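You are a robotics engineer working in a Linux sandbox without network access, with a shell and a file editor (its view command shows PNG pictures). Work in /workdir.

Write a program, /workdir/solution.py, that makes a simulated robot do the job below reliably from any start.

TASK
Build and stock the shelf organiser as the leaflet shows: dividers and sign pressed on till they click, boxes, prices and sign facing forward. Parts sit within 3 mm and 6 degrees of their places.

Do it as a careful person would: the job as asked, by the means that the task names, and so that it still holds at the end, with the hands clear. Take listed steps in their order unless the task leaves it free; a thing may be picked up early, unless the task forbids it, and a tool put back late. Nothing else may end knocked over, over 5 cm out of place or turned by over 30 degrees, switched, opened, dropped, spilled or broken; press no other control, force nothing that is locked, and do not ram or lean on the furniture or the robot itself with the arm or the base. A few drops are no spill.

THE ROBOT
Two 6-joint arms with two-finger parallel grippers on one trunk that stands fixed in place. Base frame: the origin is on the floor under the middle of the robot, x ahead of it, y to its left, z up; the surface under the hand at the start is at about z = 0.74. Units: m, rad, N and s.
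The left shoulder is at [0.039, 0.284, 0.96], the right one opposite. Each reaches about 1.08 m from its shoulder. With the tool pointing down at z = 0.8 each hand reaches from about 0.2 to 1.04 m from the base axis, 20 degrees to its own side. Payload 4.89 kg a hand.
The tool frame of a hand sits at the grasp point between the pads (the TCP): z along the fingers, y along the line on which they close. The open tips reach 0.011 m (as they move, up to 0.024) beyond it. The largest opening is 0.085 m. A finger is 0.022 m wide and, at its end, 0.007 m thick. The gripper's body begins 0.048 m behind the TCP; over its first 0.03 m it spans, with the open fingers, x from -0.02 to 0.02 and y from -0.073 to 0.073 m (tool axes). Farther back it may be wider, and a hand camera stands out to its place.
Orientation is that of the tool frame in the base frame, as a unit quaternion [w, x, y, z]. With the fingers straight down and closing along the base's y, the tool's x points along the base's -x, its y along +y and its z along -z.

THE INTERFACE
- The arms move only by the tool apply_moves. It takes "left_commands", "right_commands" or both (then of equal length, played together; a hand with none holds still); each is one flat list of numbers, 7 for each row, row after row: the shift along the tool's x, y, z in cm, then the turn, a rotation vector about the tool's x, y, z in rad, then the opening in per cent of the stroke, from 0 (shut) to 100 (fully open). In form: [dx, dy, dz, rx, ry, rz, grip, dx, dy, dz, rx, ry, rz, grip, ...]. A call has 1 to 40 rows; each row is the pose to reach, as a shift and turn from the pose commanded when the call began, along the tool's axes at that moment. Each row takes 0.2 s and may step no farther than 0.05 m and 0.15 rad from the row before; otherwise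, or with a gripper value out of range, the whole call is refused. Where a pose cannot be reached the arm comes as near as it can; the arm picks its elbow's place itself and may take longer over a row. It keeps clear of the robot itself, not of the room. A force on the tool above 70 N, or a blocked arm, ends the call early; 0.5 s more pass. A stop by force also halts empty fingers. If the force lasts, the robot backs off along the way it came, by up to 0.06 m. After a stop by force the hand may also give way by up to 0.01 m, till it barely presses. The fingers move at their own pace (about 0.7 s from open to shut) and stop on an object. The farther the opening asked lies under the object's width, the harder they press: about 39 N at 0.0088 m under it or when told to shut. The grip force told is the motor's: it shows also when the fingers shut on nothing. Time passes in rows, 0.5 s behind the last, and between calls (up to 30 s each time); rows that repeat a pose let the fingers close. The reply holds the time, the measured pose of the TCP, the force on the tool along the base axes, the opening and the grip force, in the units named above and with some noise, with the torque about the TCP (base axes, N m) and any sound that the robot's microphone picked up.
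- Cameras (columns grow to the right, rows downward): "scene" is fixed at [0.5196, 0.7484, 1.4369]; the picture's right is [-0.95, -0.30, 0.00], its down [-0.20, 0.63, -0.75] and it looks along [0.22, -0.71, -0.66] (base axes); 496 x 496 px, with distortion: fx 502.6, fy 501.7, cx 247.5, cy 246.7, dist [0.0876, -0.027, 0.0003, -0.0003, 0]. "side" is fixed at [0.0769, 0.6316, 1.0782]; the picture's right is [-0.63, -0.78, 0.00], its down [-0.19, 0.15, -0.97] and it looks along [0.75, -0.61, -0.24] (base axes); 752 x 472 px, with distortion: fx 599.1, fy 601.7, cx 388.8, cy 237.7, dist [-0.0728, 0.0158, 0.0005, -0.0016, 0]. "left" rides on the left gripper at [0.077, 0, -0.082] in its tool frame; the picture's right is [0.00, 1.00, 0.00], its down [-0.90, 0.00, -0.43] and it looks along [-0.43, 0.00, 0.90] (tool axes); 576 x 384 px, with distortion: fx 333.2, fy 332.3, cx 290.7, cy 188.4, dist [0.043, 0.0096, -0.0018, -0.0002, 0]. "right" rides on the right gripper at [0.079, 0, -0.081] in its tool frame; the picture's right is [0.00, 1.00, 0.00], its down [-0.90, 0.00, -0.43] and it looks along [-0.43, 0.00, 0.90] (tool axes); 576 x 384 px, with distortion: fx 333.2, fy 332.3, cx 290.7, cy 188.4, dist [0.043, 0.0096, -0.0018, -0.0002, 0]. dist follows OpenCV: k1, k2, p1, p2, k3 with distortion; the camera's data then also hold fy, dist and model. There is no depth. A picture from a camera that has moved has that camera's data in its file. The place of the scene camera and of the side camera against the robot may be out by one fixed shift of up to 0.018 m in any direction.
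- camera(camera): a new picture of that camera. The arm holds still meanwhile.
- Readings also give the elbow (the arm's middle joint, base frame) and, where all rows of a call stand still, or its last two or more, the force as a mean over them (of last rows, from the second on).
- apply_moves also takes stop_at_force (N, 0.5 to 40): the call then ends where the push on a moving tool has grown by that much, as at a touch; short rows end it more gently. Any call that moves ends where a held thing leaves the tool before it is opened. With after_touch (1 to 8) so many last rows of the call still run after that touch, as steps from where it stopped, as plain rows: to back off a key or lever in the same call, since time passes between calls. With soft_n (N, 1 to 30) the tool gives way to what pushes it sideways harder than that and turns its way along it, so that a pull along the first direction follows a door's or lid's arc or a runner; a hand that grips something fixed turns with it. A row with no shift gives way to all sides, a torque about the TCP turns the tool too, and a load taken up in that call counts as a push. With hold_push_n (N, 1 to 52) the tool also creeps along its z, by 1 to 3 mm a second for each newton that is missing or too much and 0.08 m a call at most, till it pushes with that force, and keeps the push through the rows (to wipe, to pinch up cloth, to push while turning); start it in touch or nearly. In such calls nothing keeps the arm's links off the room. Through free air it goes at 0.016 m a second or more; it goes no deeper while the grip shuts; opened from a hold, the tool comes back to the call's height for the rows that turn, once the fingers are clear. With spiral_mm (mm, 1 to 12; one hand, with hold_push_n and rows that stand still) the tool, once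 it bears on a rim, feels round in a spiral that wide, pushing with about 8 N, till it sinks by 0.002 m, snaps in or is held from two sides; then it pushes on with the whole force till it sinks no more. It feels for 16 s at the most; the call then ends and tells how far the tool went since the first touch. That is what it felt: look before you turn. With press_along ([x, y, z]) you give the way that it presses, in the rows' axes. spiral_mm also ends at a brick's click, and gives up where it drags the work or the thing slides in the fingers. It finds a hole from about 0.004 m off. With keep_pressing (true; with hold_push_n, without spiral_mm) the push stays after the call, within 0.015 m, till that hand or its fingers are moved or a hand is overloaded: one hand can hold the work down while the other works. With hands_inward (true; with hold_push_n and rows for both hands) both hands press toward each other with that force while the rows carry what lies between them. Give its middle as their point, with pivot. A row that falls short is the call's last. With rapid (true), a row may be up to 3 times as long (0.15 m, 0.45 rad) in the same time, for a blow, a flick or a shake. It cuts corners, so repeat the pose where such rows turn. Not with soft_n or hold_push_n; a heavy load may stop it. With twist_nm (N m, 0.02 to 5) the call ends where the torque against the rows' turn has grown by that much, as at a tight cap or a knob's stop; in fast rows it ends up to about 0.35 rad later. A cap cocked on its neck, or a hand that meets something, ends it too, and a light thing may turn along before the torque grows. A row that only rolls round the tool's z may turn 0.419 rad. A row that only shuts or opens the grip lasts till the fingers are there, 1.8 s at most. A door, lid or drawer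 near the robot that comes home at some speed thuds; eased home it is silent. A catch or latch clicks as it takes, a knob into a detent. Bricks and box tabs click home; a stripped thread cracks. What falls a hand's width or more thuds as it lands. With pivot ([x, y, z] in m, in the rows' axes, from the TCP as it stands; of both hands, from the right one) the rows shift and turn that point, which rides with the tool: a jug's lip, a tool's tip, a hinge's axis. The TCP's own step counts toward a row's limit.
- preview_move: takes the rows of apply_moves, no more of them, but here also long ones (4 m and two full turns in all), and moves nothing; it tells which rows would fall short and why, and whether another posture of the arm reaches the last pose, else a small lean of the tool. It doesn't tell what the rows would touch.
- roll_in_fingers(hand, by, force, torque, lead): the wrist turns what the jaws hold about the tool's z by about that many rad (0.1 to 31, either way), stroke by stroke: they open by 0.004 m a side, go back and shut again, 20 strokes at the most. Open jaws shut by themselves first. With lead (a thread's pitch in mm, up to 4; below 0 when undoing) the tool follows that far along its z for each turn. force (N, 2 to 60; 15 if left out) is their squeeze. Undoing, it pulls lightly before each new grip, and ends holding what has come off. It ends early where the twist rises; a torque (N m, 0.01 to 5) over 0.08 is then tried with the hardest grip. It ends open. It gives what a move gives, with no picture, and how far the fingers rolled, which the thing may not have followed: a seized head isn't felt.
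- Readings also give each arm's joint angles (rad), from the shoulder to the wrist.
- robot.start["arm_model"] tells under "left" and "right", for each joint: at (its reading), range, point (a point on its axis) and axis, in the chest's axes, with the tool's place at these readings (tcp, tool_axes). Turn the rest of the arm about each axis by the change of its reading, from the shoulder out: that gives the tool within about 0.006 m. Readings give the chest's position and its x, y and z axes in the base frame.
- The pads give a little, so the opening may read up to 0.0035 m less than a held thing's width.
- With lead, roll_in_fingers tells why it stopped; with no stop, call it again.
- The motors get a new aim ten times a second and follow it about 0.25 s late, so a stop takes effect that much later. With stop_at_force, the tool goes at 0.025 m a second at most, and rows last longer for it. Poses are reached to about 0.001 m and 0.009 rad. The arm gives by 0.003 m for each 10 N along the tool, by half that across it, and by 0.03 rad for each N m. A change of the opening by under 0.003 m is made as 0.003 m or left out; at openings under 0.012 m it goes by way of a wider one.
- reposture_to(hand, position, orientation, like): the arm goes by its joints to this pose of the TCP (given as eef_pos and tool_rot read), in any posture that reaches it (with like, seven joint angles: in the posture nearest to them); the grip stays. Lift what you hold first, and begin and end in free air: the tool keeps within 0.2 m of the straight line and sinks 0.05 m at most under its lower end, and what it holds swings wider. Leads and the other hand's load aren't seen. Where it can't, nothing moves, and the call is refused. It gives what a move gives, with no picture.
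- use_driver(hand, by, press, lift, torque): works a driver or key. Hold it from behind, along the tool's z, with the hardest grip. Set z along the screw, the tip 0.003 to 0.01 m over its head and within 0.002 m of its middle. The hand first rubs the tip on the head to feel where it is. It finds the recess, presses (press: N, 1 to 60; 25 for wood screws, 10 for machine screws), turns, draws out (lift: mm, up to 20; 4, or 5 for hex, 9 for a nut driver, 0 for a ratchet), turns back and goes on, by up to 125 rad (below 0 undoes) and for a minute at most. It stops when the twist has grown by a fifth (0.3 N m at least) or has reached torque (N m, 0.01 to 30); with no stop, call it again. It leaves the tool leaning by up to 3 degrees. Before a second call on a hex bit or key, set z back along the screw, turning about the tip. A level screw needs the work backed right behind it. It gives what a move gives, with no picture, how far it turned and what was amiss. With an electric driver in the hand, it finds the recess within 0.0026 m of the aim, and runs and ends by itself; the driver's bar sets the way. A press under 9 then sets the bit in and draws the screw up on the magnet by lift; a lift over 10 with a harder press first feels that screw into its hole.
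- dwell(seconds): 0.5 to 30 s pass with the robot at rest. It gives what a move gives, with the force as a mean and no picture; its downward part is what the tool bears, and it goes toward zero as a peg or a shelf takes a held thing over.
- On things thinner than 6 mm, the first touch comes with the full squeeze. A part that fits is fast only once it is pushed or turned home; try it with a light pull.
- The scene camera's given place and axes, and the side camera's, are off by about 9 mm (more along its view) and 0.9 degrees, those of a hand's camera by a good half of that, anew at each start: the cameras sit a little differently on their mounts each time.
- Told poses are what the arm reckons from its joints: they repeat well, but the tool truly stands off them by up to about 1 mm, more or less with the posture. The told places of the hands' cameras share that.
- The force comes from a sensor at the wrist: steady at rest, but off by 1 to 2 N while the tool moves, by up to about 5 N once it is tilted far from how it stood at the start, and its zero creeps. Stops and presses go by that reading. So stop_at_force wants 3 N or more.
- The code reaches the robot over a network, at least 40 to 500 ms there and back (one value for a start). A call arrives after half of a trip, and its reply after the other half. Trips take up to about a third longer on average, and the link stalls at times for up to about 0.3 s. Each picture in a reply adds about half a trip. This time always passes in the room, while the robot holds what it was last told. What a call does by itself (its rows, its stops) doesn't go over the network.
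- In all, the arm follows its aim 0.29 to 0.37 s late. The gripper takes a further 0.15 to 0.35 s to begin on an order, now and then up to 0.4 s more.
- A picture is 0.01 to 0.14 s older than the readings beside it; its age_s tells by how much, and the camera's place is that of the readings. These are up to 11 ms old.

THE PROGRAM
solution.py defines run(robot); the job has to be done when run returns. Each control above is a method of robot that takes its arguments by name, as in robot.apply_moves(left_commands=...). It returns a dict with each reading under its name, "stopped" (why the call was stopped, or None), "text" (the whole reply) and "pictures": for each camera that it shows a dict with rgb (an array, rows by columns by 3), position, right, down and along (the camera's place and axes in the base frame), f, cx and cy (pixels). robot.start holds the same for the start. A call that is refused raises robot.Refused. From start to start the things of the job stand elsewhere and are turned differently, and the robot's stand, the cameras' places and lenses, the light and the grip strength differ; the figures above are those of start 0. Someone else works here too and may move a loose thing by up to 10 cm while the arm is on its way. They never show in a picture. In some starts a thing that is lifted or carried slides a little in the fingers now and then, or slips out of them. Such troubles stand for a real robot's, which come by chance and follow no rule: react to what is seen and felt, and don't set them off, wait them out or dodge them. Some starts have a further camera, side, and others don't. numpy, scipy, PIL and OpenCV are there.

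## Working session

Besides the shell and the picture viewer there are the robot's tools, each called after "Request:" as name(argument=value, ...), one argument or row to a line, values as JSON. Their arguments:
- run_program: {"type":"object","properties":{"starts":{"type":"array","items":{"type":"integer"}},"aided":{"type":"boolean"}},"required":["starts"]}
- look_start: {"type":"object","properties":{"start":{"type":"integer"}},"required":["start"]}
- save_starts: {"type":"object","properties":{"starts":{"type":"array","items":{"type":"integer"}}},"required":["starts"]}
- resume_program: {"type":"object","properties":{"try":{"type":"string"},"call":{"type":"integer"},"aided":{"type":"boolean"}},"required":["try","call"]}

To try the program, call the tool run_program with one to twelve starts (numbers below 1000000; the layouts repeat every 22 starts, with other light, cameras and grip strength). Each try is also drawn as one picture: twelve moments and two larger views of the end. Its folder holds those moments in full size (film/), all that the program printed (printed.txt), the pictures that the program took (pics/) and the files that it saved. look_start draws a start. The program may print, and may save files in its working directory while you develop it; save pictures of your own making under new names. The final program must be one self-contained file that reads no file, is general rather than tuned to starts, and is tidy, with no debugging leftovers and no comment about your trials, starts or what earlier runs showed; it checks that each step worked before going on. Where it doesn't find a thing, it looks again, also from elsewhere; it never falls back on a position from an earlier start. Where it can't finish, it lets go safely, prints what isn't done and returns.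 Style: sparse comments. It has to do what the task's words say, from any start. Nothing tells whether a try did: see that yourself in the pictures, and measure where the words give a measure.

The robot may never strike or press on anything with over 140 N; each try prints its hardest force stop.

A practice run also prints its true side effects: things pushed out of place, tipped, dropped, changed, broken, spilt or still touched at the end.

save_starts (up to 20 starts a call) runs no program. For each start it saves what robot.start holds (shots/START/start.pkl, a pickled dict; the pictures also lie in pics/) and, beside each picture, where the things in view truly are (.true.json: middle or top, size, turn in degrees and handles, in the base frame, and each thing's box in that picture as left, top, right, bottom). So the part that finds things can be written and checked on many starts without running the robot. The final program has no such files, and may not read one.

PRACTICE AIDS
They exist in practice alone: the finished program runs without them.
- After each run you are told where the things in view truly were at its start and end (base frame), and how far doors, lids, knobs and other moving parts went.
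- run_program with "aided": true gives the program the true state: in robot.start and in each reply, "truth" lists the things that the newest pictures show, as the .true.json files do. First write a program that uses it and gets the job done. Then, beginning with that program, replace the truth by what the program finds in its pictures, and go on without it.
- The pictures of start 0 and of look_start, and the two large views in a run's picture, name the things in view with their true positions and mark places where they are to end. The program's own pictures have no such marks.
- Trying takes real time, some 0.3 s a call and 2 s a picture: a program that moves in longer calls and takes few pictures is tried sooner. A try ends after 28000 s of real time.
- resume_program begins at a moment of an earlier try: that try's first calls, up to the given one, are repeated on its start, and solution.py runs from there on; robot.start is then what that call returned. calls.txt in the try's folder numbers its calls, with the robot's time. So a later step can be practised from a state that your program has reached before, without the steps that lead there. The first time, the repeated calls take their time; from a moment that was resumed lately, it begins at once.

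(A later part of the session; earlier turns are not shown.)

```bash
cd /workdir && sed -n 1,290p src/f_job.py
```

```text
# ---------------------------------------------------------------- handling parts

class Handler(Scene):
    def station_of(self, part):
        """Where the part is, and how far it has to rise to come free."""
        heights = np.array([15, 26, 40, 60, 90]) * MM
        free = gaps(part.solid, np.array([shift(0, 0, height) for height in heights]), self.others(part), 3 * MM)
        return Station(part.pose, heights[np.round(free, 3).argmax()] * Z)

    def confirm(self, part, view):
        """Fits a resting part to the picture, or forgets it if it is not there."""
        others = self.others(part)
        if part.shape in STOPS and abs(part.pose[2, 2]) > 0.99:
            reaches = [np.r_[1.5 * MM, mm * MM, 0, rad([3, 0, 1.5])] for mm in (2, 6)]
            score, seen = best_fit(part, [view], others, reaches, part.pose)
        else:
            score, seen = best_fit(part, [view], others, [sliding(3, 3), sliding(9, 7)])
            score *= part.shape in STOPS or min(1, hue(seen, [view], others) / 0.12)
        note("seen", seen, view, part.pose, None, part, score)
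        if score < 0.45:
            for missing in filter(None, (part.carrier, part)):
                missing.forget()
            raise Trouble(f"the {part} is not where it was")
        self.put(part, seen.pose)

    def close_on(self, arm, part, grasp):
        backed = grasp.pose @ shift(0, 0, -grasp.back)
        self.travel(arm, part.pose @ backed)
        arm.grip(grasp.opening)
        self.confirm(part, self.snap(arm))
        tool = part.pose @ grasp.pose
        arm.slide(tool @ shift(0, 0, 0.015 - grasp.back), rest=1)
        struck = arm.slide(tool, rest=1, stop_at_force=6)
        if not struck:
            arm.grip(grasp.width - 4 * MM if part.shape is BOX else 0)
            note("grip", arm.gap, grasp.width)
        if struck or abs(arm.gap - grasp.width) > 2.5 * MM:
            self.release(arm, grasp)
            part.forget()
            raise Trouble(f"the fingers {'struck' if struck else 'missed'} the {part}")

    def take(self, arm, part, grasp):
        self.close_on(arm, part, grasp)
        arm.held, arm.hold, arm.grasp, arm.source = part, inv(grasp.pose), grasp, self.station_of(part)
        part.carrier, part.trail, part.taken_at = None, [], part.pose[:3, 3]
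        arm.slide(shift(arm.source.rise) @ arm.pose, step=0.008)

    def release(self, arm, grasp):
        arm.held = None
        arm.grip(grasp.opening)
        arm.slide(arm.pose @ shift(0, 0, -grasp.back), rest=1)

    def side_view(self, arm, tools):
        """The other hand's picture of the held part, from about the line on which the fingers close."""
        part, hands = arm.held, body(arm.side, arm.pose, arm.gap)
        points = apply(part.pose, part.shape.hull.grown(MM).corners()[0])
        others = Solid.join([self.others(part), hands])
        target = (part.middle + np.r_[part.middle[:2], TABLE]) / 2

        def merit(eye):
            sight = eye - part.middle
            square = (sight @ arm.pose[:3, 1] / norm(sight)) ** 2
            return (1 - others.hides(points, eye).mean()) ** 2 * (0.1 + square) / max(norm(sight), 4 * part.shape.radius)

        reserved = Solid.join([body(arm.side, tool, arm.grasp.opening).grown(0.02) for tool in tools])
        return self.look(target, merit, busy=arm, reserved=reserved)

    def inspect_hold(self, arm, views):
        """Finds how the part sits in the fingers; it may have slid or swung about the pads."""
        part = arm.held
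        others = Solid.join([self.others(part), hand(arm.gap).at(arm.pose)])
        pads = arm.pose @ shift(0, 0, fingertip(arm.gap) - 0.01)
        reaches = [np.r_[mm * MM, 2 * MM, mm * MM, rad([0.5, degrees, 0.5])] for mm, degrees in ((2, 1), (6, 6), (15, 20))]
        score, seen = best_fit(part.at(arm.pose @ arm.hold), views, others, reaches, pads)
        note("hold", seen, views, arm.pose @ arm.hold, arm.pose, part, score)
        if score > 0.35:
            part.pose = seen.pose
        arm.hold = inv(arm.pose) @ part.pose
        return score

    def set_down(self, arm, station):
        part = arm.held
        self.travel(arm, shift(station.rise) @ station.pose @ inv(arm.hold))
        self.inspect_hold(arm, [self.snap(arm)])
        tool = station.pose @ inv(arm.hold)
        arm.slide(shift(station.rise) @ tool)
        arm.slide(shift(0, 0, -8 * MM) @ tool, step=0.003, rest=1, stop_at_force=4)
        note("down", (arm.pose - tool)[:3, 3] / MM)
        self.release(arm, arm.grasp)
        part.pose = station.pose
        view = self.snap(arm)
        self.confirm(part, view)
        if part.unsure:
            self.face(part, [view])

    def align(self, arm, carrier, place):
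        """Measures the held part against its carrier with both cameras."""
        goal = carrier.pose @ place
        tool = goal @ inv(arm.hold)
        views = [self.snap(arm), self.side_view(arm, [arm.pose, tool, tool @ shift(0, 0, -arm.grasp.back)])]
        arm.play([arm.pose])
        views = self.anchored(carrier, views, goal[:3, 3], arm)
        if not views:
            carrier.forget()
            raise Trouble(f"the {carrier} is not where it was")
        if self.inspect_hold(arm, views) < 0.4:
            raise Trouble(f"the {arm.held} cannot be made out in the fingers")

    def lower(self, arm, tool, rise):
        """Lowers the held part from above its place till it touches; tells how much is missing."""
        above, close = shift(0, 0, rise[2]) @ tool, shift(0, 0, 5 * MM) @ tool
        arm.hindered = touched = False
        arm.slide(above, step=0.004, rest=1)
        arm.settle(above)
        if arm.held.shape in (BOX, CLIP):
            touched = arm.slide(close, step=0.004, rest=1, stop_at_force=6)
            if not touched:
                arm.settle(close)
        if not touched:
            arm.slide(shift(0, 0, tool[2, 3] - arm.pose[2, 3] - 3 * MM) @ arm.pose, step=0.004, rest=1, stop_at_force=6)
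        note("lower", arm.hindered, (arm.pose - tool)[:3, 3] / MM)
        return arm.pose[2, 3] - tool[2, 3]

    def click(self, arm):
        """Presses the held part ever harder; tells whether it clicked."""
        for force in (25, 40, 52):
            if "snap" not in arm.heard:
                arm.press(force)
                note("press", force, arm.heard)
        arm.slide(shift(0, 0, 0.7 * MM) @ arm.pose)
        return "snap" in arm.heard

    def enter(self, part, step):
        part.carrier, part.place, part.pose = self.base, step.place, self.base.pose @ step.place

    def insert(self, arm, station, carrier):
        """Puts the held part into its seat on the base or in the rack, and lets go."""
        part, place = arm.held, inv(carrier.pose) @ station.pose
        self.travel(arm, shift(station.rise) @ station.pose @ inv(arm.hold))
        for attempt in range(3):
            self.align(arm, carrier, place)
            tool = carrier.pose @ place @ inv(arm.hold)
            arm.heard = ""
            missing = self.lower(arm, tool, station.rise)
            if arm.hindered:
                self.park(self.partner(arm))
                missing = self.lower(arm, tool, station.rise)
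            if missing > 4.5 * MM and attempt and part.shape is not BOX:
                arm.press(8, spiral_mm=3)
                missing = arm.pose[2, 3] - tool[2, 3]
                note("spiral", (arm.pose - tool)[:3, 3] / MM)
            self.loosened |= "pop" in arm.heard
            if missing < 6 * MM and self.click(arm) if part.shape in CLICKING else missing < 4.5 * MM:
                break
            arm.slide(shift(0, 0, tool[2, 3] + station.rise[2] - arm.pose[2, 3]) @ arm.pose, step=0.006, rest=1)
        else:
            raise Trouble(f"the {part} does not go home")
        part.carrier, part.place, part.pose = carrier, place, carrier.pose @ place
        self.release(arm, arm.grasp)

    def mount(self, arm, station, step):
        part = arm.held
        self.insert(arm, station, self.base)
        self.enter(part, step)
        if part.shape not in CLICKING:
            views = [self.snap(arm), self.snap(self.partner(arm))]
            self.check(part, self.anchored(self.base, views, part.middle, arm), station.drop)

    def check(self, part, views, drop=0.0):
        """Measures a mounted part against its place; one that is off counts as loose again."""
        others = self.others(part)

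        def merit(eye):
            return (1 - others.hides(apply(part.pose, part.shape.edges[::7]), eye).mean()) ** 2 / norm(eye - part.middle)

        for again in range(4):
            seen = part.at(shift(0, 0, drop / 2) @ part.pose)
            fit(seen, views, others, np.r_[4 * MM, 4 * MM, 4 * MM + drop / 2, 0, 0, rad(3)])
            score = support(seen, views, others)
            note("done", seen, views, part.pose, None, part, score)
            good = seen.sits_at(part.pose, TOLERANCE if part.shape in STOPS else part.slack)
            if score > 0.5 and len(views) > (1 if good else 2) or again == 3:
                break
            views = views + self.anchored(self.base, [self.look(part.middle, merit, views)], part.middle)
        if score < 0.4:
            part.forget()
        elif not good:
            part.carrier, part.pose, part.slack = None, seen.pose, min(part.slack + 0.3 * MM, TOLERANCE)
        if part.carrier is None:
            print(f"the {part} is not in its place; trying again")

    def touches(self, part):
        """The ways to lay the shut fingers on top of the part, near its middle."""
        skin, fixed = apply(part.pose, part.shape.skin), self.obstacles(part)
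        spot = frame(self.base.pose[:3, :3], skin[np.argmax(skin[:, 2] - 2 * norm((skin - part.middle)[:, :2], axis=1))])
        leans = [(0, X)] + [(lean, axis) for lean in (20, -20, 40, -40) for axis in (X, Y)]
        tools = [spot @ spin(axis, lean) @ spin(Z, yaw) @ DOWN @ shift(0, 0, -fingertip(0) - abs(lean) * MM / 5)
                 for lean, axis in leans for yaw in range(0, 360, 45)]
        grasps = [Grasp(inv(part.pose) @ tool, 0, 0, 0.04, 5 * (1 + tool[2, 2]), False) for tool in tools]
        return [grasp for grasp in grasps if self.easiest(part, [grasp], fixed)]

    def free_ways(self, part):
        """The level shifts that the part has room for, those toward free space first."""
        others, options = self.others(part), []
        for length, heading in itertools.product((0.02, 0.04, 0.07, 0.1), range(0, 360, 18)):
            vector = length * (self.base.pose @ spin(Z, heading))[:3, 0]
            path = np.array([shift(f * vector + 3 * MM * Z) for f in np.linspace(0, 1, 9)])
            free = gaps(part.solid, path, others, 0.04)
            if free.min() > min(free[0], 0) - 2 * MM and self.inset(part.middle + vector) > min(self.inset(part.middle), 0.04):
                options.append((free[-1] - 0.1 * (length + vector[0]) + self.chance.uniform(0, 0.008), vector))
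        return [vector for _, vector in sorted(options, key=lambda option: -option[0])]

    def drag(self, part, vectors):
        """Draws the part along the first of the vectors that a hand can follow; tells whether there was one."""
        touches, fixed = self.touches(part), self.obstacles(part)
        for vector in vectors if touches else ():
            if choice := self.easiest(part, touches, fixed, vector):
                arm, tool = choice[0], part.pose @ choice[1].pose
                self.travel(arm, tool @ shift(0, 0, -0.04))
                arm.grip(0)
                arm.slide(shift(0, 0, 0.012) @ tool)
                part.forget()
                if arm.slide(shift(0, 0, -0.008) @ tool, step=0.003, rest=1, stop_at_force=3):
                    arm.slide(shift(vector) @ arm.pose, step=0.004, hold_push_n=5, press_along=arm.downward, stop_at_force=20)
                    part.trail = [shift(*(arm.pose - tool)[:2, 3], 0) @ part.trail[-1]]
                note("drag", vector / MM, (arm.pose - tool)[:3, 3] / MM)
                arm.slide(arm.pose @ shift(0, 0, -0.04))
                return True
        return False

    def easiest(self, part, grasps, fixed, vector=0 * Z, margin=4 * MM):
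        """The arm and the grasp that can best take the part and slide it along the vector, if any."""
        stations = [Station(shift(f * vector) @ part.pose, 0 * Z) for f in (0, 0.5, 1)]
        found = [(cost + grasp.cost, side, grasp) for side in SIDES if grasps
                 for grasp, cost in zip(grasps, station_costs(side, grasps, stations).max(1)) if np.isfinite(cost)]
        return next(((self.arms[side], grasp) for _, side, grasp in sorted(found, key=lambda entry: entry[0])
                     if all(leeway(side, grasp, station, fixed) > margin for station in stations)), None)


# ---------------------------------------------------------------- the job

# Steps that begin a new round of stocking, before which the earlier ones are inspected.
ROUNDS = STEPS[13::3]


def goals(step, base):
    return [Station(base @ step.place @ alike, base[:3, :3] @ step.rise) for alike in step.shape.alike]


class Job(Handler):
    def loose(self, *shapes):
        return [part for part in self.all(*shapes) if part.carrier is not self.base and part.pose is not None]

    def stock(self, *shapes):
        return [part for part in self.riders(self.base) if part.shape in shapes]

    def pending(self):
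        return [step for step in STEPS if not any(part.place is step.place for part in self.riders(self.base))]

    def difficulty(self, shifts):
        """The strain of each step for each shift of the base."""
        rows, built = [], [self.base.solid]
        for step in STEPS:
            pose, steepest = self.base.pose @ step.place, np.cos(rad(50 if step.shape is SIGN else 35))
            grasps = [grasp for grasp in GRASPS[step.shape] if grasp.fitting and -grasp.pose[2, 2] > steepest and gaps(
                hand(grasp.opening), approach(pose @ grasp.pose, grasp), Solid.join(built)).min() > 2 * MM]
            stations = [goal for vector in shifts for goal in goals(step, shift(vector + 0.012 * X) @ self.base.pose)[:2]]
            parts = [part for part in self.loose(step.shape) if part.colour == step.colour]
            costs = []
            for side in SIDES:
                cost = station_costs(side, grasps, stations) + np.array([[grasp.cost] for grasp in grasps])
                if step.shape in STOPS:
                    cost[[not all(self.can_take(side, grasp, part) for part in parts) for grasp in grasps]] = np.inf
                elif step.shape is DIVIDER and not any(part.middle[1] * (1 if side == "left" else -1) > 0 for part in parts):
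                    cost += 2
                costs.append(cost.reshape(len(grasps), len(shifts), -1).min((0, 2)))
            rows.append(np.min(costs, 0))
            built.append(step.shape.solid.at(pose))
        return np.array(rows)

    def can_take(self, side, grasp, part):
        station = self.station_of(part)
        return (np.isfinite(station_costs(side, [grasp], [station])[0, 0])
                and leeway(side, grasp, station, self.obstacles(part, *self.loose(*MOVABLE))) > 2 * MM)

    def pull_grasps(self, vector):
        """The grasps of the studs that lie in line with the base's middle and ahead of it."""
        way, grasps = self.base.pose[:3, :3].T @ vector / norm(vector), []
```

```bash
cd /workdir && sed -n 291,540p src/f_job.py; cat t16.py
```

```text
        for grasp in GRASPS[BASE]:
            stud = apply(grasp.pose, fingertip(grasp.width) * Z)
            lever = abs(np.cross(stud, way)[2])
            if lever < 0.025 and stud @ way > 0:
                grasps.append(grasp._replace(cost=grasp.cost + 40 * lever))
        return grasps

    def bring_base(self):
        """Slides the base nearer if some of the places lie beyond easy reach; tells whether it did."""
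        shifts = np.array([(0, 0, 0)] + [(x, y, 0) for x in np.arange(-0.2, 0.001, 0.02)
                                         for y in np.arange(-0.2, 0.201, 0.02) if np.hypot(x, y) > 0.015])
        strains = np.minimum(self.difficulty(shifts), 30)
        costs = strains.sum(0) / 4 + 2 * np.maximum(strains.max(0), 2.2) + 10 * norm(shifts, axis=1)
        note("difficulty", strains[:, 0])
        if strains[:, 0].max() < 3.2:
            return False
        movable, options = self.loose(*MOVABLE), []
        fixed = self.others(self.base, *movable)
        for vector, cost in zip(shifts[1:], costs[1:]):
            path = np.array([shift(f * vector) @ self.base.pose for f in np.linspace(0.15, 1, 7)])
            if (cost < costs[0] - 1 and self.inset(apply(path[-1], BASE.vertices)) > -0.01
                    and gaps(BASE.solid, path, fixed).min() > 8 * MM):
                blockers = [part for part in movable if gaps(BASE.solid, path, part.solid).min() < 8 * MM]
                options.append((cost + 1.2 * len(blockers), vector, path, blockers))
        for _, vector, path, blockers in sorted(options, key=lambda option: option[0]):
            if choice := self.easiest(self.base, self.pull_grasps(vector), self.obstacles(self.base, *blockers), vector):
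                note("pull", vector * 1000, [str(part) for part in blockers], choice[0].side)
                reserved = Solid.join([BASE.solid.at(pose) for pose in path])
                if all(self.clear_away(part, reserved) for part in blockers):
                    self.pull(*choice, vector)
                    return True
        return False

    def pull(self, arm, grasp, vector):
        self.close_on(arm, self.base, grasp)
        start = arm.pose
        arm.slide(shift(vector) @ arm.pose, step=0.008, rest=1)
        note("pulled", (arm.pose - start)[:3, 3] / MM)
        self.put(self.base, shift(*(arm.pose - start)[:2, 3], 0) @ self.base.pose)
        self.base.trail = []
        self.base.forget()
        self.release(arm, grasp)

    def route_for(self, part, ends, final, ignored=()):
        spots = free_spots(part, self.table, self.others(part)) if final and part.carrier is None else []
        return ends and plan(part.shape, self.station_of(part), spots, ends, self.obstacles(part, *ignored), final, self.shunned)

    def make_room(self, part, ends, final, depth):
        """Clears away a part that keeps the hand from this one; tells whether it did."""
        movable = self.loose(*MOVABLE) + self.stock(BOX) * (part.shape is CLIP)
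        if part.shape in STOPS and part.carrier is None:
            movable += self.loose(*STOPS)
        movable = [other for other in movable if other is not part]
        for ignored in [[other] for other in movable if norm(other.middle - part.middle) < 0.3] + [movable]:
            legs = self.route_for(part, ends, final, ignored) or []
            stations = [self.station_of(part)] + [leg.station for leg in legs]
            uses = [(leg.side, leg.grasp, station) for k, leg in enumerate(legs) for station in stations[k:k + 2]]
            reserved = Solid.join([body(side, station.pose @ grasp.pose, grasp.opening) for side, grasp, station in uses])
            if any(self.clear_away(other, reserved, depth - 1) for other in ignored
                   if any(leeway(*use, other.solid) < 2 * MM for use in uses)):
                return True
        return False

    def clear_away(self, part, reserved, depth=2):
        """Puts a part elsewhere, out of the reserved space; tells whether that could be done."""
        for _ in range(4):
            spots = free_spots(part, self.table, Solid.join([self.others(part), reserved]))
            legs = self.route_for(part, spots, False)
            if legs:
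                self.carry(part, legs[0])
                return True
            if not (depth and self.make_room(part, spots, False, depth)):
                break
        return False

    def fetch_far(self):
        """Brings round the parts that the built organiser would bar the hands from."""
        built = Solid.join([step.shape.solid.at(self.base.pose @ step.place) for step in STEPS[:-1]])
        fixed = Solid.join([built, self.obstacles(*self.loose(*MOVABLE))])
        for part in self.loose(BOX, CLIP, SIGN):
            spots = free_spots(part, self.table, self.others(part), 8)
            if spots and not plan(part.shape, self.station_of(part), [], spots, fixed, False):
                self.clear_away(part, Solid.join([self.base.solid.grown(0.02), part.solid.grown(0.05)]))

    def carry(self, part, leg, step=None):
        """Takes the part to the leg's station, which is its place if the step is given."""
        arm = self.arms[leg.side]
        note("leg", part, [leg])
        self.shunned.append((leg.side, leg.grasp))
        self.take(arm, part, leg.grasp)
        self.mount(arm, leg.station, step) if step else self.set_down(arm, leg.station)
        self.shunned.pop()

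    def ends_for(self, part, step):
        """The stations at which the part may be let go for the step."""
        ends, here = goals(step, self.base.pose), self.station_of(part)
        if norm(part.middle - part.at(ends[0].pose).middle) < 0.012:
            return [end._replace(rise=here.rise) for end in ends]
        if part.shape in STOPS:
            ends += [Station(shift(0, 0, drop) @ end.pose, end.rise - drop * Z, drop) for end in ends for drop in (0.02, 0.035)]
        return ends

    def lane_of(self, part):
        """The lane that the part is in or over, if any."""
        x, y, _ = apply(inv(self.base.pose), part.middle) / MM
        return next((colour for colour, middle in LANES.items() if abs(x - middle) <= 42.5 and -80 < y < 45), None)

    def open_lane(self, part):
        """Puts a stop that shuts the part into its lane back into the rack; tells whether it did."""
        rack, = self.all(RACK)
        mounted = [other for other in self.stock(*STOPS, CLIP) if self.lane_of(other) == self.lane_of(part)]
        shapes = STOPS[:1] if any(other.shape is CLIP for other in mounted) else STOPS[::-1]
        for stop in (other for shape in shapes for other in mounted if other.shape is shape):
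            seats = [rack.pose @ slot @ spin(Z, yaw) for slot in SLOTS for yaw in (0, 180)]
            free = gaps(stop.shape.solid, np.array(seats), self.others(rack)) > 5 * MM
            if legs := self.route_for(stop, [Station(seat, 0.03 * Z) for seat in itertools.compress(seats, free)], False):
                arm = self.arms[legs[0].side]
                note("leg", stop, legs)
                self.take(arm, stop, legs[0].grasp)
                self.insert(arm, legs[0].station, rack)
                part.forget()
                return True
        return False

    def dislodge(self, part):
        """Frees a part that no grasp suits, by drawing it along or by opening its lane; tells whether it tried."""
        vectors, fixed = self.free_ways(part), self.obstacles(part)
        helpful = (vector for vector in vectors
                   if self.easiest(part.at(shift(vector) @ part.pose), GRASPS[part.shape], fixed, margin=2 * MM))
        return self.drag(part, helpful) or self.open_lane(part) or self.drag(part, vectors)

    def advance(self, step):
        """Brings a part one leg nearer to the step's place."""
        place = Part(step.shape, step.colour, self.base.pose @ step.place)
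        parts = sorted((part for part in self.loose(step.shape) if part.colour == step.colour),
                       key=lambda part: (part.carrier is not None, norm(part.middle - place.middle)))
        for part in self.loose(*MOVABLE, *STOPS):
            in_the_way = (gaps(part.solid, np.array([UPRIGHT, shift(0, 0, -0.04)]), place.solid).min() < -MM
                          or step.shape in STOPS and self.lane_of(part) == self.lane_of(place))
            if in_the_way and part is not parts[0] and (self.clear_away(part, NOTHING) or self.dislodge(part)):
                return
        if step.shape in STOPS and self.lane_of(parts[0]):
            parts = parts[:1]
        for part in parts:
            if part.unsure and part.turnings < 3:
                part.turnings += 1
                if self.clear_away(part, part.solid.grown(0.03)):
                    return
            legs = self.route_for(part, self.ends_for(part, step), True)
            if legs:
                return self.carry(part, legs[0], step if len(legs) == 1 else None)
            if part.shape not in CLICKING and any(part.sits_at(end.pose, TOLERANCE) for end in goals(step, self.base.pose)):
                part.slack = TOLERANCE
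                return self.enter(part, step)
        if not (any(self.make_room(part, self.ends_for(part, step), True, 2) for part in parts) or self.dislodge(parts[0])):
            parts[0].forget()
            raise Trouble(f"no {parts[0]} can be brought to its place")

    def press_dividers(self):
        """Presses the dividers home again after one of them has been heard to come off."""
        grasps = [grasp for grasp in GRASPS[DIVIDER] if grasp.fitting]
        for part in self.stock(DIVIDER):
            if choice := self.easiest(part, grasps, self.obstacles(part)):
                arm, grasp = choice
                self.close_on(arm, part, grasp)
                arm.heard = ""
                self.click(arm)
                self.release(arm, grasp)
        self.loosened = False

    def inspect(self):
        """Checks the mounted price clips and boxes once more, from all round."""
        views = []
        for _ in range(4):
            views += filter(None, [self.look(self.base.middle + 0.06 * Z, lambda eye: eye[2] > TABLE + 0.3, views)])
        views = self.anchored(self.base, views, self.base.middle)
        for part in self.stock(CLIP, BOX):
            self.check(part, views)
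            if part.carrier:
                part.slack = TOLERANCE

    def recover(self):
        """Empties the hands and finds what has gone missing."""
        for arm in self.arms.values():
            if arm.held:
                self.set_down(arm, arm.source)
        for _ in self.parts:
            for part in [part for part in self.parts if part.pose is None and part.carrier is None][:1]:
                self.find(part)

    def proceed(self):
        """Does the next thing; tells whether the job is done."""
        self.recover()
        steps = self.pending()
        if not self.prepared:
            if not self.bring_base():
                self.fetch_far()
                self.prepared = True
        elif self.loosened:
            self.press_dividers()
        elif not steps or steps[0] in ROUNDS and any(part.slack < TOLERANCE for part in self.stock(CLIP, BOX)):
            self.inspect()
            return not steps and not self.pending()
        else:
            self.advance(steps[0])
        return False

    def work(self):
        fewest, patience = np.inf, 0
        while True:
            if len(self.pending()) < fewest:
                fewest, patience, self.shunned = len(self.pending()), 30, []
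            if patience <= 0:
                raise Trouble("there is no more headway")
            patience -= 1
            try:
                if self.proceed():
                    return
            except (Trouble, self.robot.Refused) as trouble:
                print(f"{trouble}; trying again")
                patience -= 1

    def withdraw(self):
        """Lets go of what is still held, on whatever lies beneath, and takes the hands away."""
        for arm in self.arms.values():
            with suppress(Trouble, self.robot.Refused):
                if arm.held:
                    arm.slide(shift(0, 0, TABLE - arm.pose[2, 3]) @ arm.pose, step=0.004, stop_at_force=4)
                    self.release(arm, arm.grasp)
                self.lift_clear(arm)
        with suppress(Trouble, self.robot.Refused):
            self.travel(self.arms["left"], PARKED)


def run(robot):
    job = Job(robot)
    try:
        job.survey()
        job.work()
        print("The organiser is built and stocked.")
    except (Trouble, robot.Refused) as trouble:
        print(f"Stopped: {trouble}.")
        print("Not in place:", ", ".join(str(Part(step.shape, step.colour)) for step in job.pending()) or "nothing known")
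    finally:
        job.withdraw()
from t15 import *
_p=Arm.play
def play(self,poses,rest=0,**o):
    _p(self,poses,rest,**o); return 'touch' if o.get('stop_at_force')==3 else None
Arm.play=play
G['note']=lambda tag,*a:(LOG.append(f'drag{a[0].round()[:2]}') if tag=='drag' else nt(tag,*a))
def recover(job,n=10):
    LOG.clear(); k=len(job.pending())
    try:
        for _ in range(n):
            job.recover(); job.advance(job.pending()[0])
            if len(job.pending())<k: return True
    except Trouble as e: LOG.append(str(e))
if __name__=='__main__':
  for run,k in eval(sys.argv[1]):
    job,part=lost_state(run,k); t0=time.time(); P(run,part,recover(job),round(time.time()-t0),LOG)
```

```bash
cd /workdir && cat src/c_vision.py | sed -n 1,300p
```

```text
# ---------------------------------------------------------------- pictures

class View:
    """One picture of a hand camera, freed of distortion."""

    def __init__(self, arm, picture):
        self.arm, self.tool, self.fingers = arm, arm.pose, fingers(arm.gap).at(arm.pose)
        self.lens = np.array([[picture["f"], 0, picture["cx"]], [0, picture["fy"], picture["cy"]], [0, 0, 1]])
        axes = np.array([picture["right"], picture["down"], picture["along"]]).T
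        self.told = frame(Rotation.from_matrix(axes).as_matrix(), picture["position"])
        height, width = picture["rgb"].shape[:2]
        u, v = cv2.initUndistortRectifyMap(self.lens, np.array(picture["dist"], float), None, self.lens,
                                           (width, height), cv2.CV_32FC1)
        self.inside = (u > 2) & (v > 2) & (u < width - 3) & (v < height - 3)
        self.image = cv2.GaussianBlur(cv2.remap(picture["rgb"].astype(np.float32), u, v, cv2.INTER_CUBIC,
                                                borderMode=cv2.BORDER_REPLICATE), (0, 0), 0.6)

    @property
    def camera(self):
        return self.told @ self.arm.mount

    @property
    def matrix(self):
        return self.lens @ inv(self.camera)[:3]

    def project(self, points):
        matrix = self.matrix
        rays = points @ matrix[:, :3].T + matrix[:, 3]
        depth = np.maximum(rays[..., 2:], 0.005)
        return rays[..., :2] / depth, depth

    def chroma(self):
        red, green, blue = np.moveaxis(np.log(cv2.GaussianBlur(self.image, (0, 0), 0.7).clip(0) + 4), 2, 0)
        return red - green, (red + green) / 2 - blue, (red + green + blue) / 3

    @cached_property
    def colours(self):
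        """The colour classes of each pixel, taken against the table's colour."""
        red, yellow, light = self.chroma()
        red, yellow = red - self.arm.tint[0], yellow - self.arm.tint[1]
        rosy = red - 0.42 * yellow
        tan = (abs(yellow) < 0.08) & (abs(rosy) < 0.05)
        light -= np.percentile(light[tan], 70) if tan.mean() > 0.03 else np.percentile(light, 90)
        plain = (yellow < -0.05) & (abs(rosy) < 0.1)
        classes = {TAN: tan & (light > -0.7), WOOD: (yellow > 0.11) & (yellow < 0.5) & (abs(rosy) < 0.1),
                   ORANGE: (yellow > 0.2) & (rosy < 0.15), PINK: (rosy > 0.11) & (red < 0.48) & (yellow < 0.15),
                   RED: (red > 0.48) & (rosy > 0.3), TEAL: (red < -0.2) & (rosy < -0.13),
                   WHITE: plain & (light > -0.35), DARK: (light < -0.5) & (yellow < 0.11) & (abs(rosy) < 0.12),
                   PLAIN: plain}
        return sum(mask * np.uint16(bit) for bit, mask in classes.items())

    def uncovered(self, solid):
        """The pixels that show neither the fingers nor the solid."""
        mask = self.inside.astype(np.uint8)
        blocks = Solid.join([solid, self.fingers.grown(2 * MM)])
        for outline, depth in zip(*self.project(blocks.corners())):
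            if depth.max() > 0.02:
                cv2.fillConvexPoly(mask, cv2.convexHull(outline.clip(-2e4, 2e4).round().astype(np.int32)), 0)
        return mask

    def sees(self, points, solid):
        pixels, depth = self.project(points)
        seen = (depth[:, 0] > 0.02) & (pixels > 8).all(1) & (pixels < np.array(self.inside.shape[::-1]) - 9).all(1)
        seen[seen] = self.pick(self.inside, pixels[seen])
        if seen.any():
            blocks = Solid.join([solid.grown(-0.2 * MM), self.fingers.grown(1.5 * MM)])
            seen[seen] = ~blocks.hides(points[seen], self.camera[:3, 3])
        return seen

    @staticmethod
    def pick(image, pixels):
        return image[tuple(pixels.round().astype(int).T[::-1])]

    def from_above(self, image, corner, cell, size, height):
        """The image as it falls on a level grid whose rows run along y."""
        plane = np.array([[cell, 0, corner[0]], [0, cell, corner[1]], [0, 0, height], [0, 0, 1]])
        matrix = self.matrix @ plane
        ahead = matrix[2, 0] * np.arange(size[0]) + matrix[2, 1] * np.arange(size[1])[:, None] + matrix[2, 2] > 0.03
        level = cv2.warpPerspective(image, matrix, tuple(size), flags=cv2.INTER_LINEAR | cv2.WARP_INVERSE_MAP)
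        return level * ahead[..., None]

    def over(self, table):
        """The pixels whose rays end on the table."""
        cell = 4 * MM
        size = (2 * table.half[0, :2] / cell).astype(int) - 2
        corner = table.centre[0] - table.axes[0] @ np.r_[(size - 1) * cell / 2, -table.half[0, 2]]
        plane = np.r_[np.c_[table.axes[0, :, :2] * cell, corner], [Z]]
        return cv2.warpPerspective(np.ones(size[::-1], np.uint8), self.matrix @ plane, self.inside.shape[::-1],
                                   flags=cv2.INTER_NEAREST)


def table_tint(views):
    """The table's chroma: the commonest one that is not grey and lies at the table's height."""
    samples = []
    for view in views:
        level = view.from_above(np.dstack(view.chroma()), (0.65, -0.5), 0.005, (80, 200), TABLE).reshape(-1, 3)
        samples.append(level[level[:, 2] > np.median(view.chroma()[2]), :2])
    samples = np.concatenate(samples)
    tint = np.median(samples, 0)
    for _ in range(5):
        tint = samples[norm(samples - tint, axis=1) < 0.05].mean(0)
    return tint


# ---------------------------------------------------------------- fitting parts to edges

class Outline:
    """The edge points of a part that a view shows; pull is their shift in pixels per metre."""

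    def __init__(self, part, view, solid):
        shape, points = part.shape, apply(part.pose, part.shape.edges)
        sight = apply(inv(part.pose), view.camera[:3, 3]) - shape.edges
        seen = (sight * shape.rims + shape.ways).prod(1) <= 0
        seen[seen] = view.sees(points[seen], solid)
        pixels, depth = view.project(points[seen])
        matrix = view.matrix[:, :3]
        slope = (matrix[:2] - pixels[..., None] * matrix[2]) / depth[..., None]
        along = (slope @ (shape.ways[seen] @ part.pose[:3, :3].T)[..., None])[..., 0]
        length = norm(along, axis=1)
        keep = length * depth[:, 0] > 60
        self.view, self.points, self.pixels = view, points[seen][keep], pixels[keep]
        self.along = along[keep] / length[keep, None]
        self.normal = self.along[:, ::-1] * (-1, 1)
        self.pull = (self.normal[:, None] @ slope[keep])[:, 0]

    def __len__(self):
        return len(self.points)

    def jacobian(self, pivot):
        return np.c_[self.pull @ pivot[:3, :3], np.cross(self.points - pivot[:3, 3], self.pull) @ pivot[:3, :3]]

    def contrast(self, offsets):
        """The strength of the colour step at all but the outermost offsets along the normals."""
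        grid = (self.pixels[:, None, None] + offsets[..., None, None] * self.normal[:, None, None]
                + np.array([-1.5, 0, 1.5])[:, None] * self.along[:, None, None]).astype(np.float32)
        profile = cv2.remap(self.view.image, grid.reshape(len(self), -1, 2), None, cv2.INTER_LINEAR,
                            borderMode=cv2.BORDER_REPLICATE).reshape(len(self), -1, 3, 3).mean(2)
        return norm(profile[:, 2:] - profile[:, :-2], axis=2) * 140 / (profile.mean((1, 2))[:, None] + 40)

    def nearest(self, width):
        """The offset to the likeliest edge within the width, and its weight."""
        offsets = np.arange(-width - 1, width + 1.01, 0.5)
        strength = self.contrast(offsets[None])
        peak = (strength[:, 1:-1] >= strength[:, :-2]) & (strength[:, 1:-1] > strength[:, 2:])
        merit = peak * np.sqrt(strength[:, 1:-1]) * np.exp(-(offsets[2:-2] / width) ** 2)
        best, rows = merit.argmax(1), np.arange(len(self))
        left, middle, right = (strength[rows, best + k] for k in range(3))
        offset = offsets[best + 2] + 0.25 * (left - right) / np.minimum(left - 2 * middle + right, -1e-6)
        return offset, peak.any(1) * np.clip((middle - 3) / 8, 0, 1)

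    def shown(self):
        """For each point, how well an edge shows right there."""
        offset, weight = self.nearest(2)
        return np.minimum(2 * weight, 1) * (abs(offset) < 1)


def outlines(group, views, others):
    others = Solid.join([others, solid_of(group)])
    return [outline for outline in (Outline(part, view, others) for part in group for view in views) if len(outline)]


def twist(vector):
    return frame(turn(vector[3:]), vector[:3])


def robust_step(jacobian, offset, weight, width, spread, drift):
    step = np.zeros(len(spread))
    stiffness = 1 / np.maximum(spread, 1e-7) ** 2
    for scale in (1, 0.5, 0.3, 0.2, 0.2, 0.2):
        weighted = jacobian.T * weight / (1 + ((offset - jacobian @ step) / (scale * width)) ** 2)
        step = np.linalg.solve(weighted @ jacobian + np.diag(stiffness), weighted @ offset - stiffness * drift)
    return step


def sweep(found, pivot, reach):
    """The twist within reach that lays the outlines on the most edges."""
    wide = np.argsort(-reach * np.r_[1, 1, 1, [0.04] * 3])[:3]
    twists = np.zeros((13 ** 3, 6))
    twists[:, wide] = np.array(list(itertools.product(np.linspace(-1, 1, 13), repeat=3))) * reach[wide]
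    score = np.zeros(len(twists))
    for outline in found:
        jacobian = outline.jacobian(pivot)
        spacing = np.maximum(abs(jacobian) @ reach / 20, 0.7)
        strength = outline.contrast(np.arange(-21, 22) * spacing[:, None])
        merit = (strength / (strength + 15))[::2]
        index = np.rint((jacobian / spacing[:, None])[::2] @ twists.T).astype(int) + 20
        score += np.take_along_axis(merit, index.clip(0, 40), 1).sum(0)
    return twists[score.argmax()]


def sliding(mm, degrees):
    return np.array([mm * MM, mm * MM, 0, 0, 0, rad(degrees)])


def fit(part, views, others, reach, pivot=None, riders=()):
    """Moves the part and its riders onto the edges in the views, by a twist about the pivot within about reach."""
    pivot = shift(part.middle) if pivot is None else pivot
    group = [part, *riders]
    starts, total = [member.pose for member in group], np.zeros(6)
    for stage in ("wide", "narrow", 3, 2, 1.5):
        found = outlines(group, views, others)
        if not found:
            return
        moved = shift(pivot[:3, :3] @ total[:3]) @ pivot
        if stage in ("wide", "narrow"):
            total += sweep(found, moved, reach if stage == "wide" else reach / 4)
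        else:
            offset, weight = np.concatenate([outline.nearest(stage) for outline in found], 1)
            jacobian = np.concatenate([outline.jacobian(moved) for outline in found])
            total += robust_step(jacobian, offset, weight, stage, reach / 2, total)
        for member, start in zip(group, starts):
            member.pose = pivot @ twist(total) @ inv(pivot) @ start


def vagueness(group, view, others, pivot):
    """How far, for each pixel of error, a level shift at the pivot stays open in this view."""
    knowledge = np.eye(4) / np.array([0.01, 0.01, 0.002, 0.05]) ** 2
    for outline in outlines(group, [view], others):
        jacobian = outline.jacobian(pivot)[:, [0, 1, 2, 5]]
        offset, weight = outline.nearest(2)
        knowledge = knowledge + jacobian.T * weight * (abs(offset) < 1) @ jacobian
    return np.sqrt(np.linalg.inv(knowledge).diagonal()[:2].sum())


def support(part, views, others, riders=()):
    """The share of the part's visible edges that the views show where they should be."""
    found = outlines([part, *riders], views, others)
    return sum(outline.shown().sum() for outline in found) / (sum(map(len, found)) + 10)


def best_fit(part, views, others, reaches, pivot=None):
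    """Fits a copy of the part within ever wider reaches, of which a wider one has to do clearly better."""
    score, best = -1.0, None
    for reach in reaches:
        guess = part.at(part.pose)
        fit(guess, views, others, reach, pivot)
        rival = support(guess, views, others)
        if rival > score + 0.05:
            score, best = rival, guess
        if score > 0.8:
            break
    return score, best


def tally(part, points, colour, views, others):
    """How many of the part's points show the colour, and how many show at all."""
    points, solid = apply(part.pose, points), Solid.join([others, part.solid])
    hits = count = 0
    for view in views:
        seen = points[view.sees(points, solid)]
        if len(seen):
            pixels = view.project(seen)[0]
            first = np.unique((pixels / 2).round(), axis=0, return_index=True)[1]
            hits += np.count_nonzero(view.pick(view.colours, pixels[first]) & colour)
            count += len(first)
    return hits, count


def hue(part, views, others):
    hits, count = tally(part, part.shape.skin, part.colour, views, others)
    return hits / (count + 3)


def likeness(part, views, others):
    """How well edges and colour bear out a part there; nothing counts for one that lies within another."""
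    if part.shape is not LEAFLET and (others.distance(apply(part.pose, part.shape.skin)) == 0).any(0).mean() > 0.3:
        return 0.0
    return support(part, views, others) * min(1, hue(part, views, others) / 0.4)


def marking(part, views, others):
    """Above zero where the marks show, below zero where they should and do not."""
    total = 0
    for points, normal, colour in part.shape.marks:
        sights = [apply(inv(part.pose), view.camera[:3, 3]) - points.mean(0) for view in views]
        square = [view for view, sight in zip(views, sights) if sight @ normal > 0.25 * norm(sight)]
        hits, count = tally(part, points, colour or part.colour, square, others)
        total += (hits if colour else count - hits) - 0.4 * count
    return total


def turned(part, degrees):
    return part.at(shift(part.middle) @ spin(Z, degrees) @ shift(-part.middle) @ part.pose)


def flipped(part):
    """The poses that only the part's marks tell apart."""
    standing = part.pose[2, 2] > 0.9 and not (part.unsure or part.trail)
    return [part.at(part.pose @ flip) for flip in part.shape.flips[:2 if standing else None]]


def facing(part, views, others):
    """Turns the part the way that its marks say; tells how clearly they do."""
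    ranked = sorted(((marking(rival, views, others), rival) for rival in flipped(part)), key=lambda entry: -entry[0])
    part.pose = ranked[0][1].pose
    return ranked[0][0] - ranked[1][0]
```

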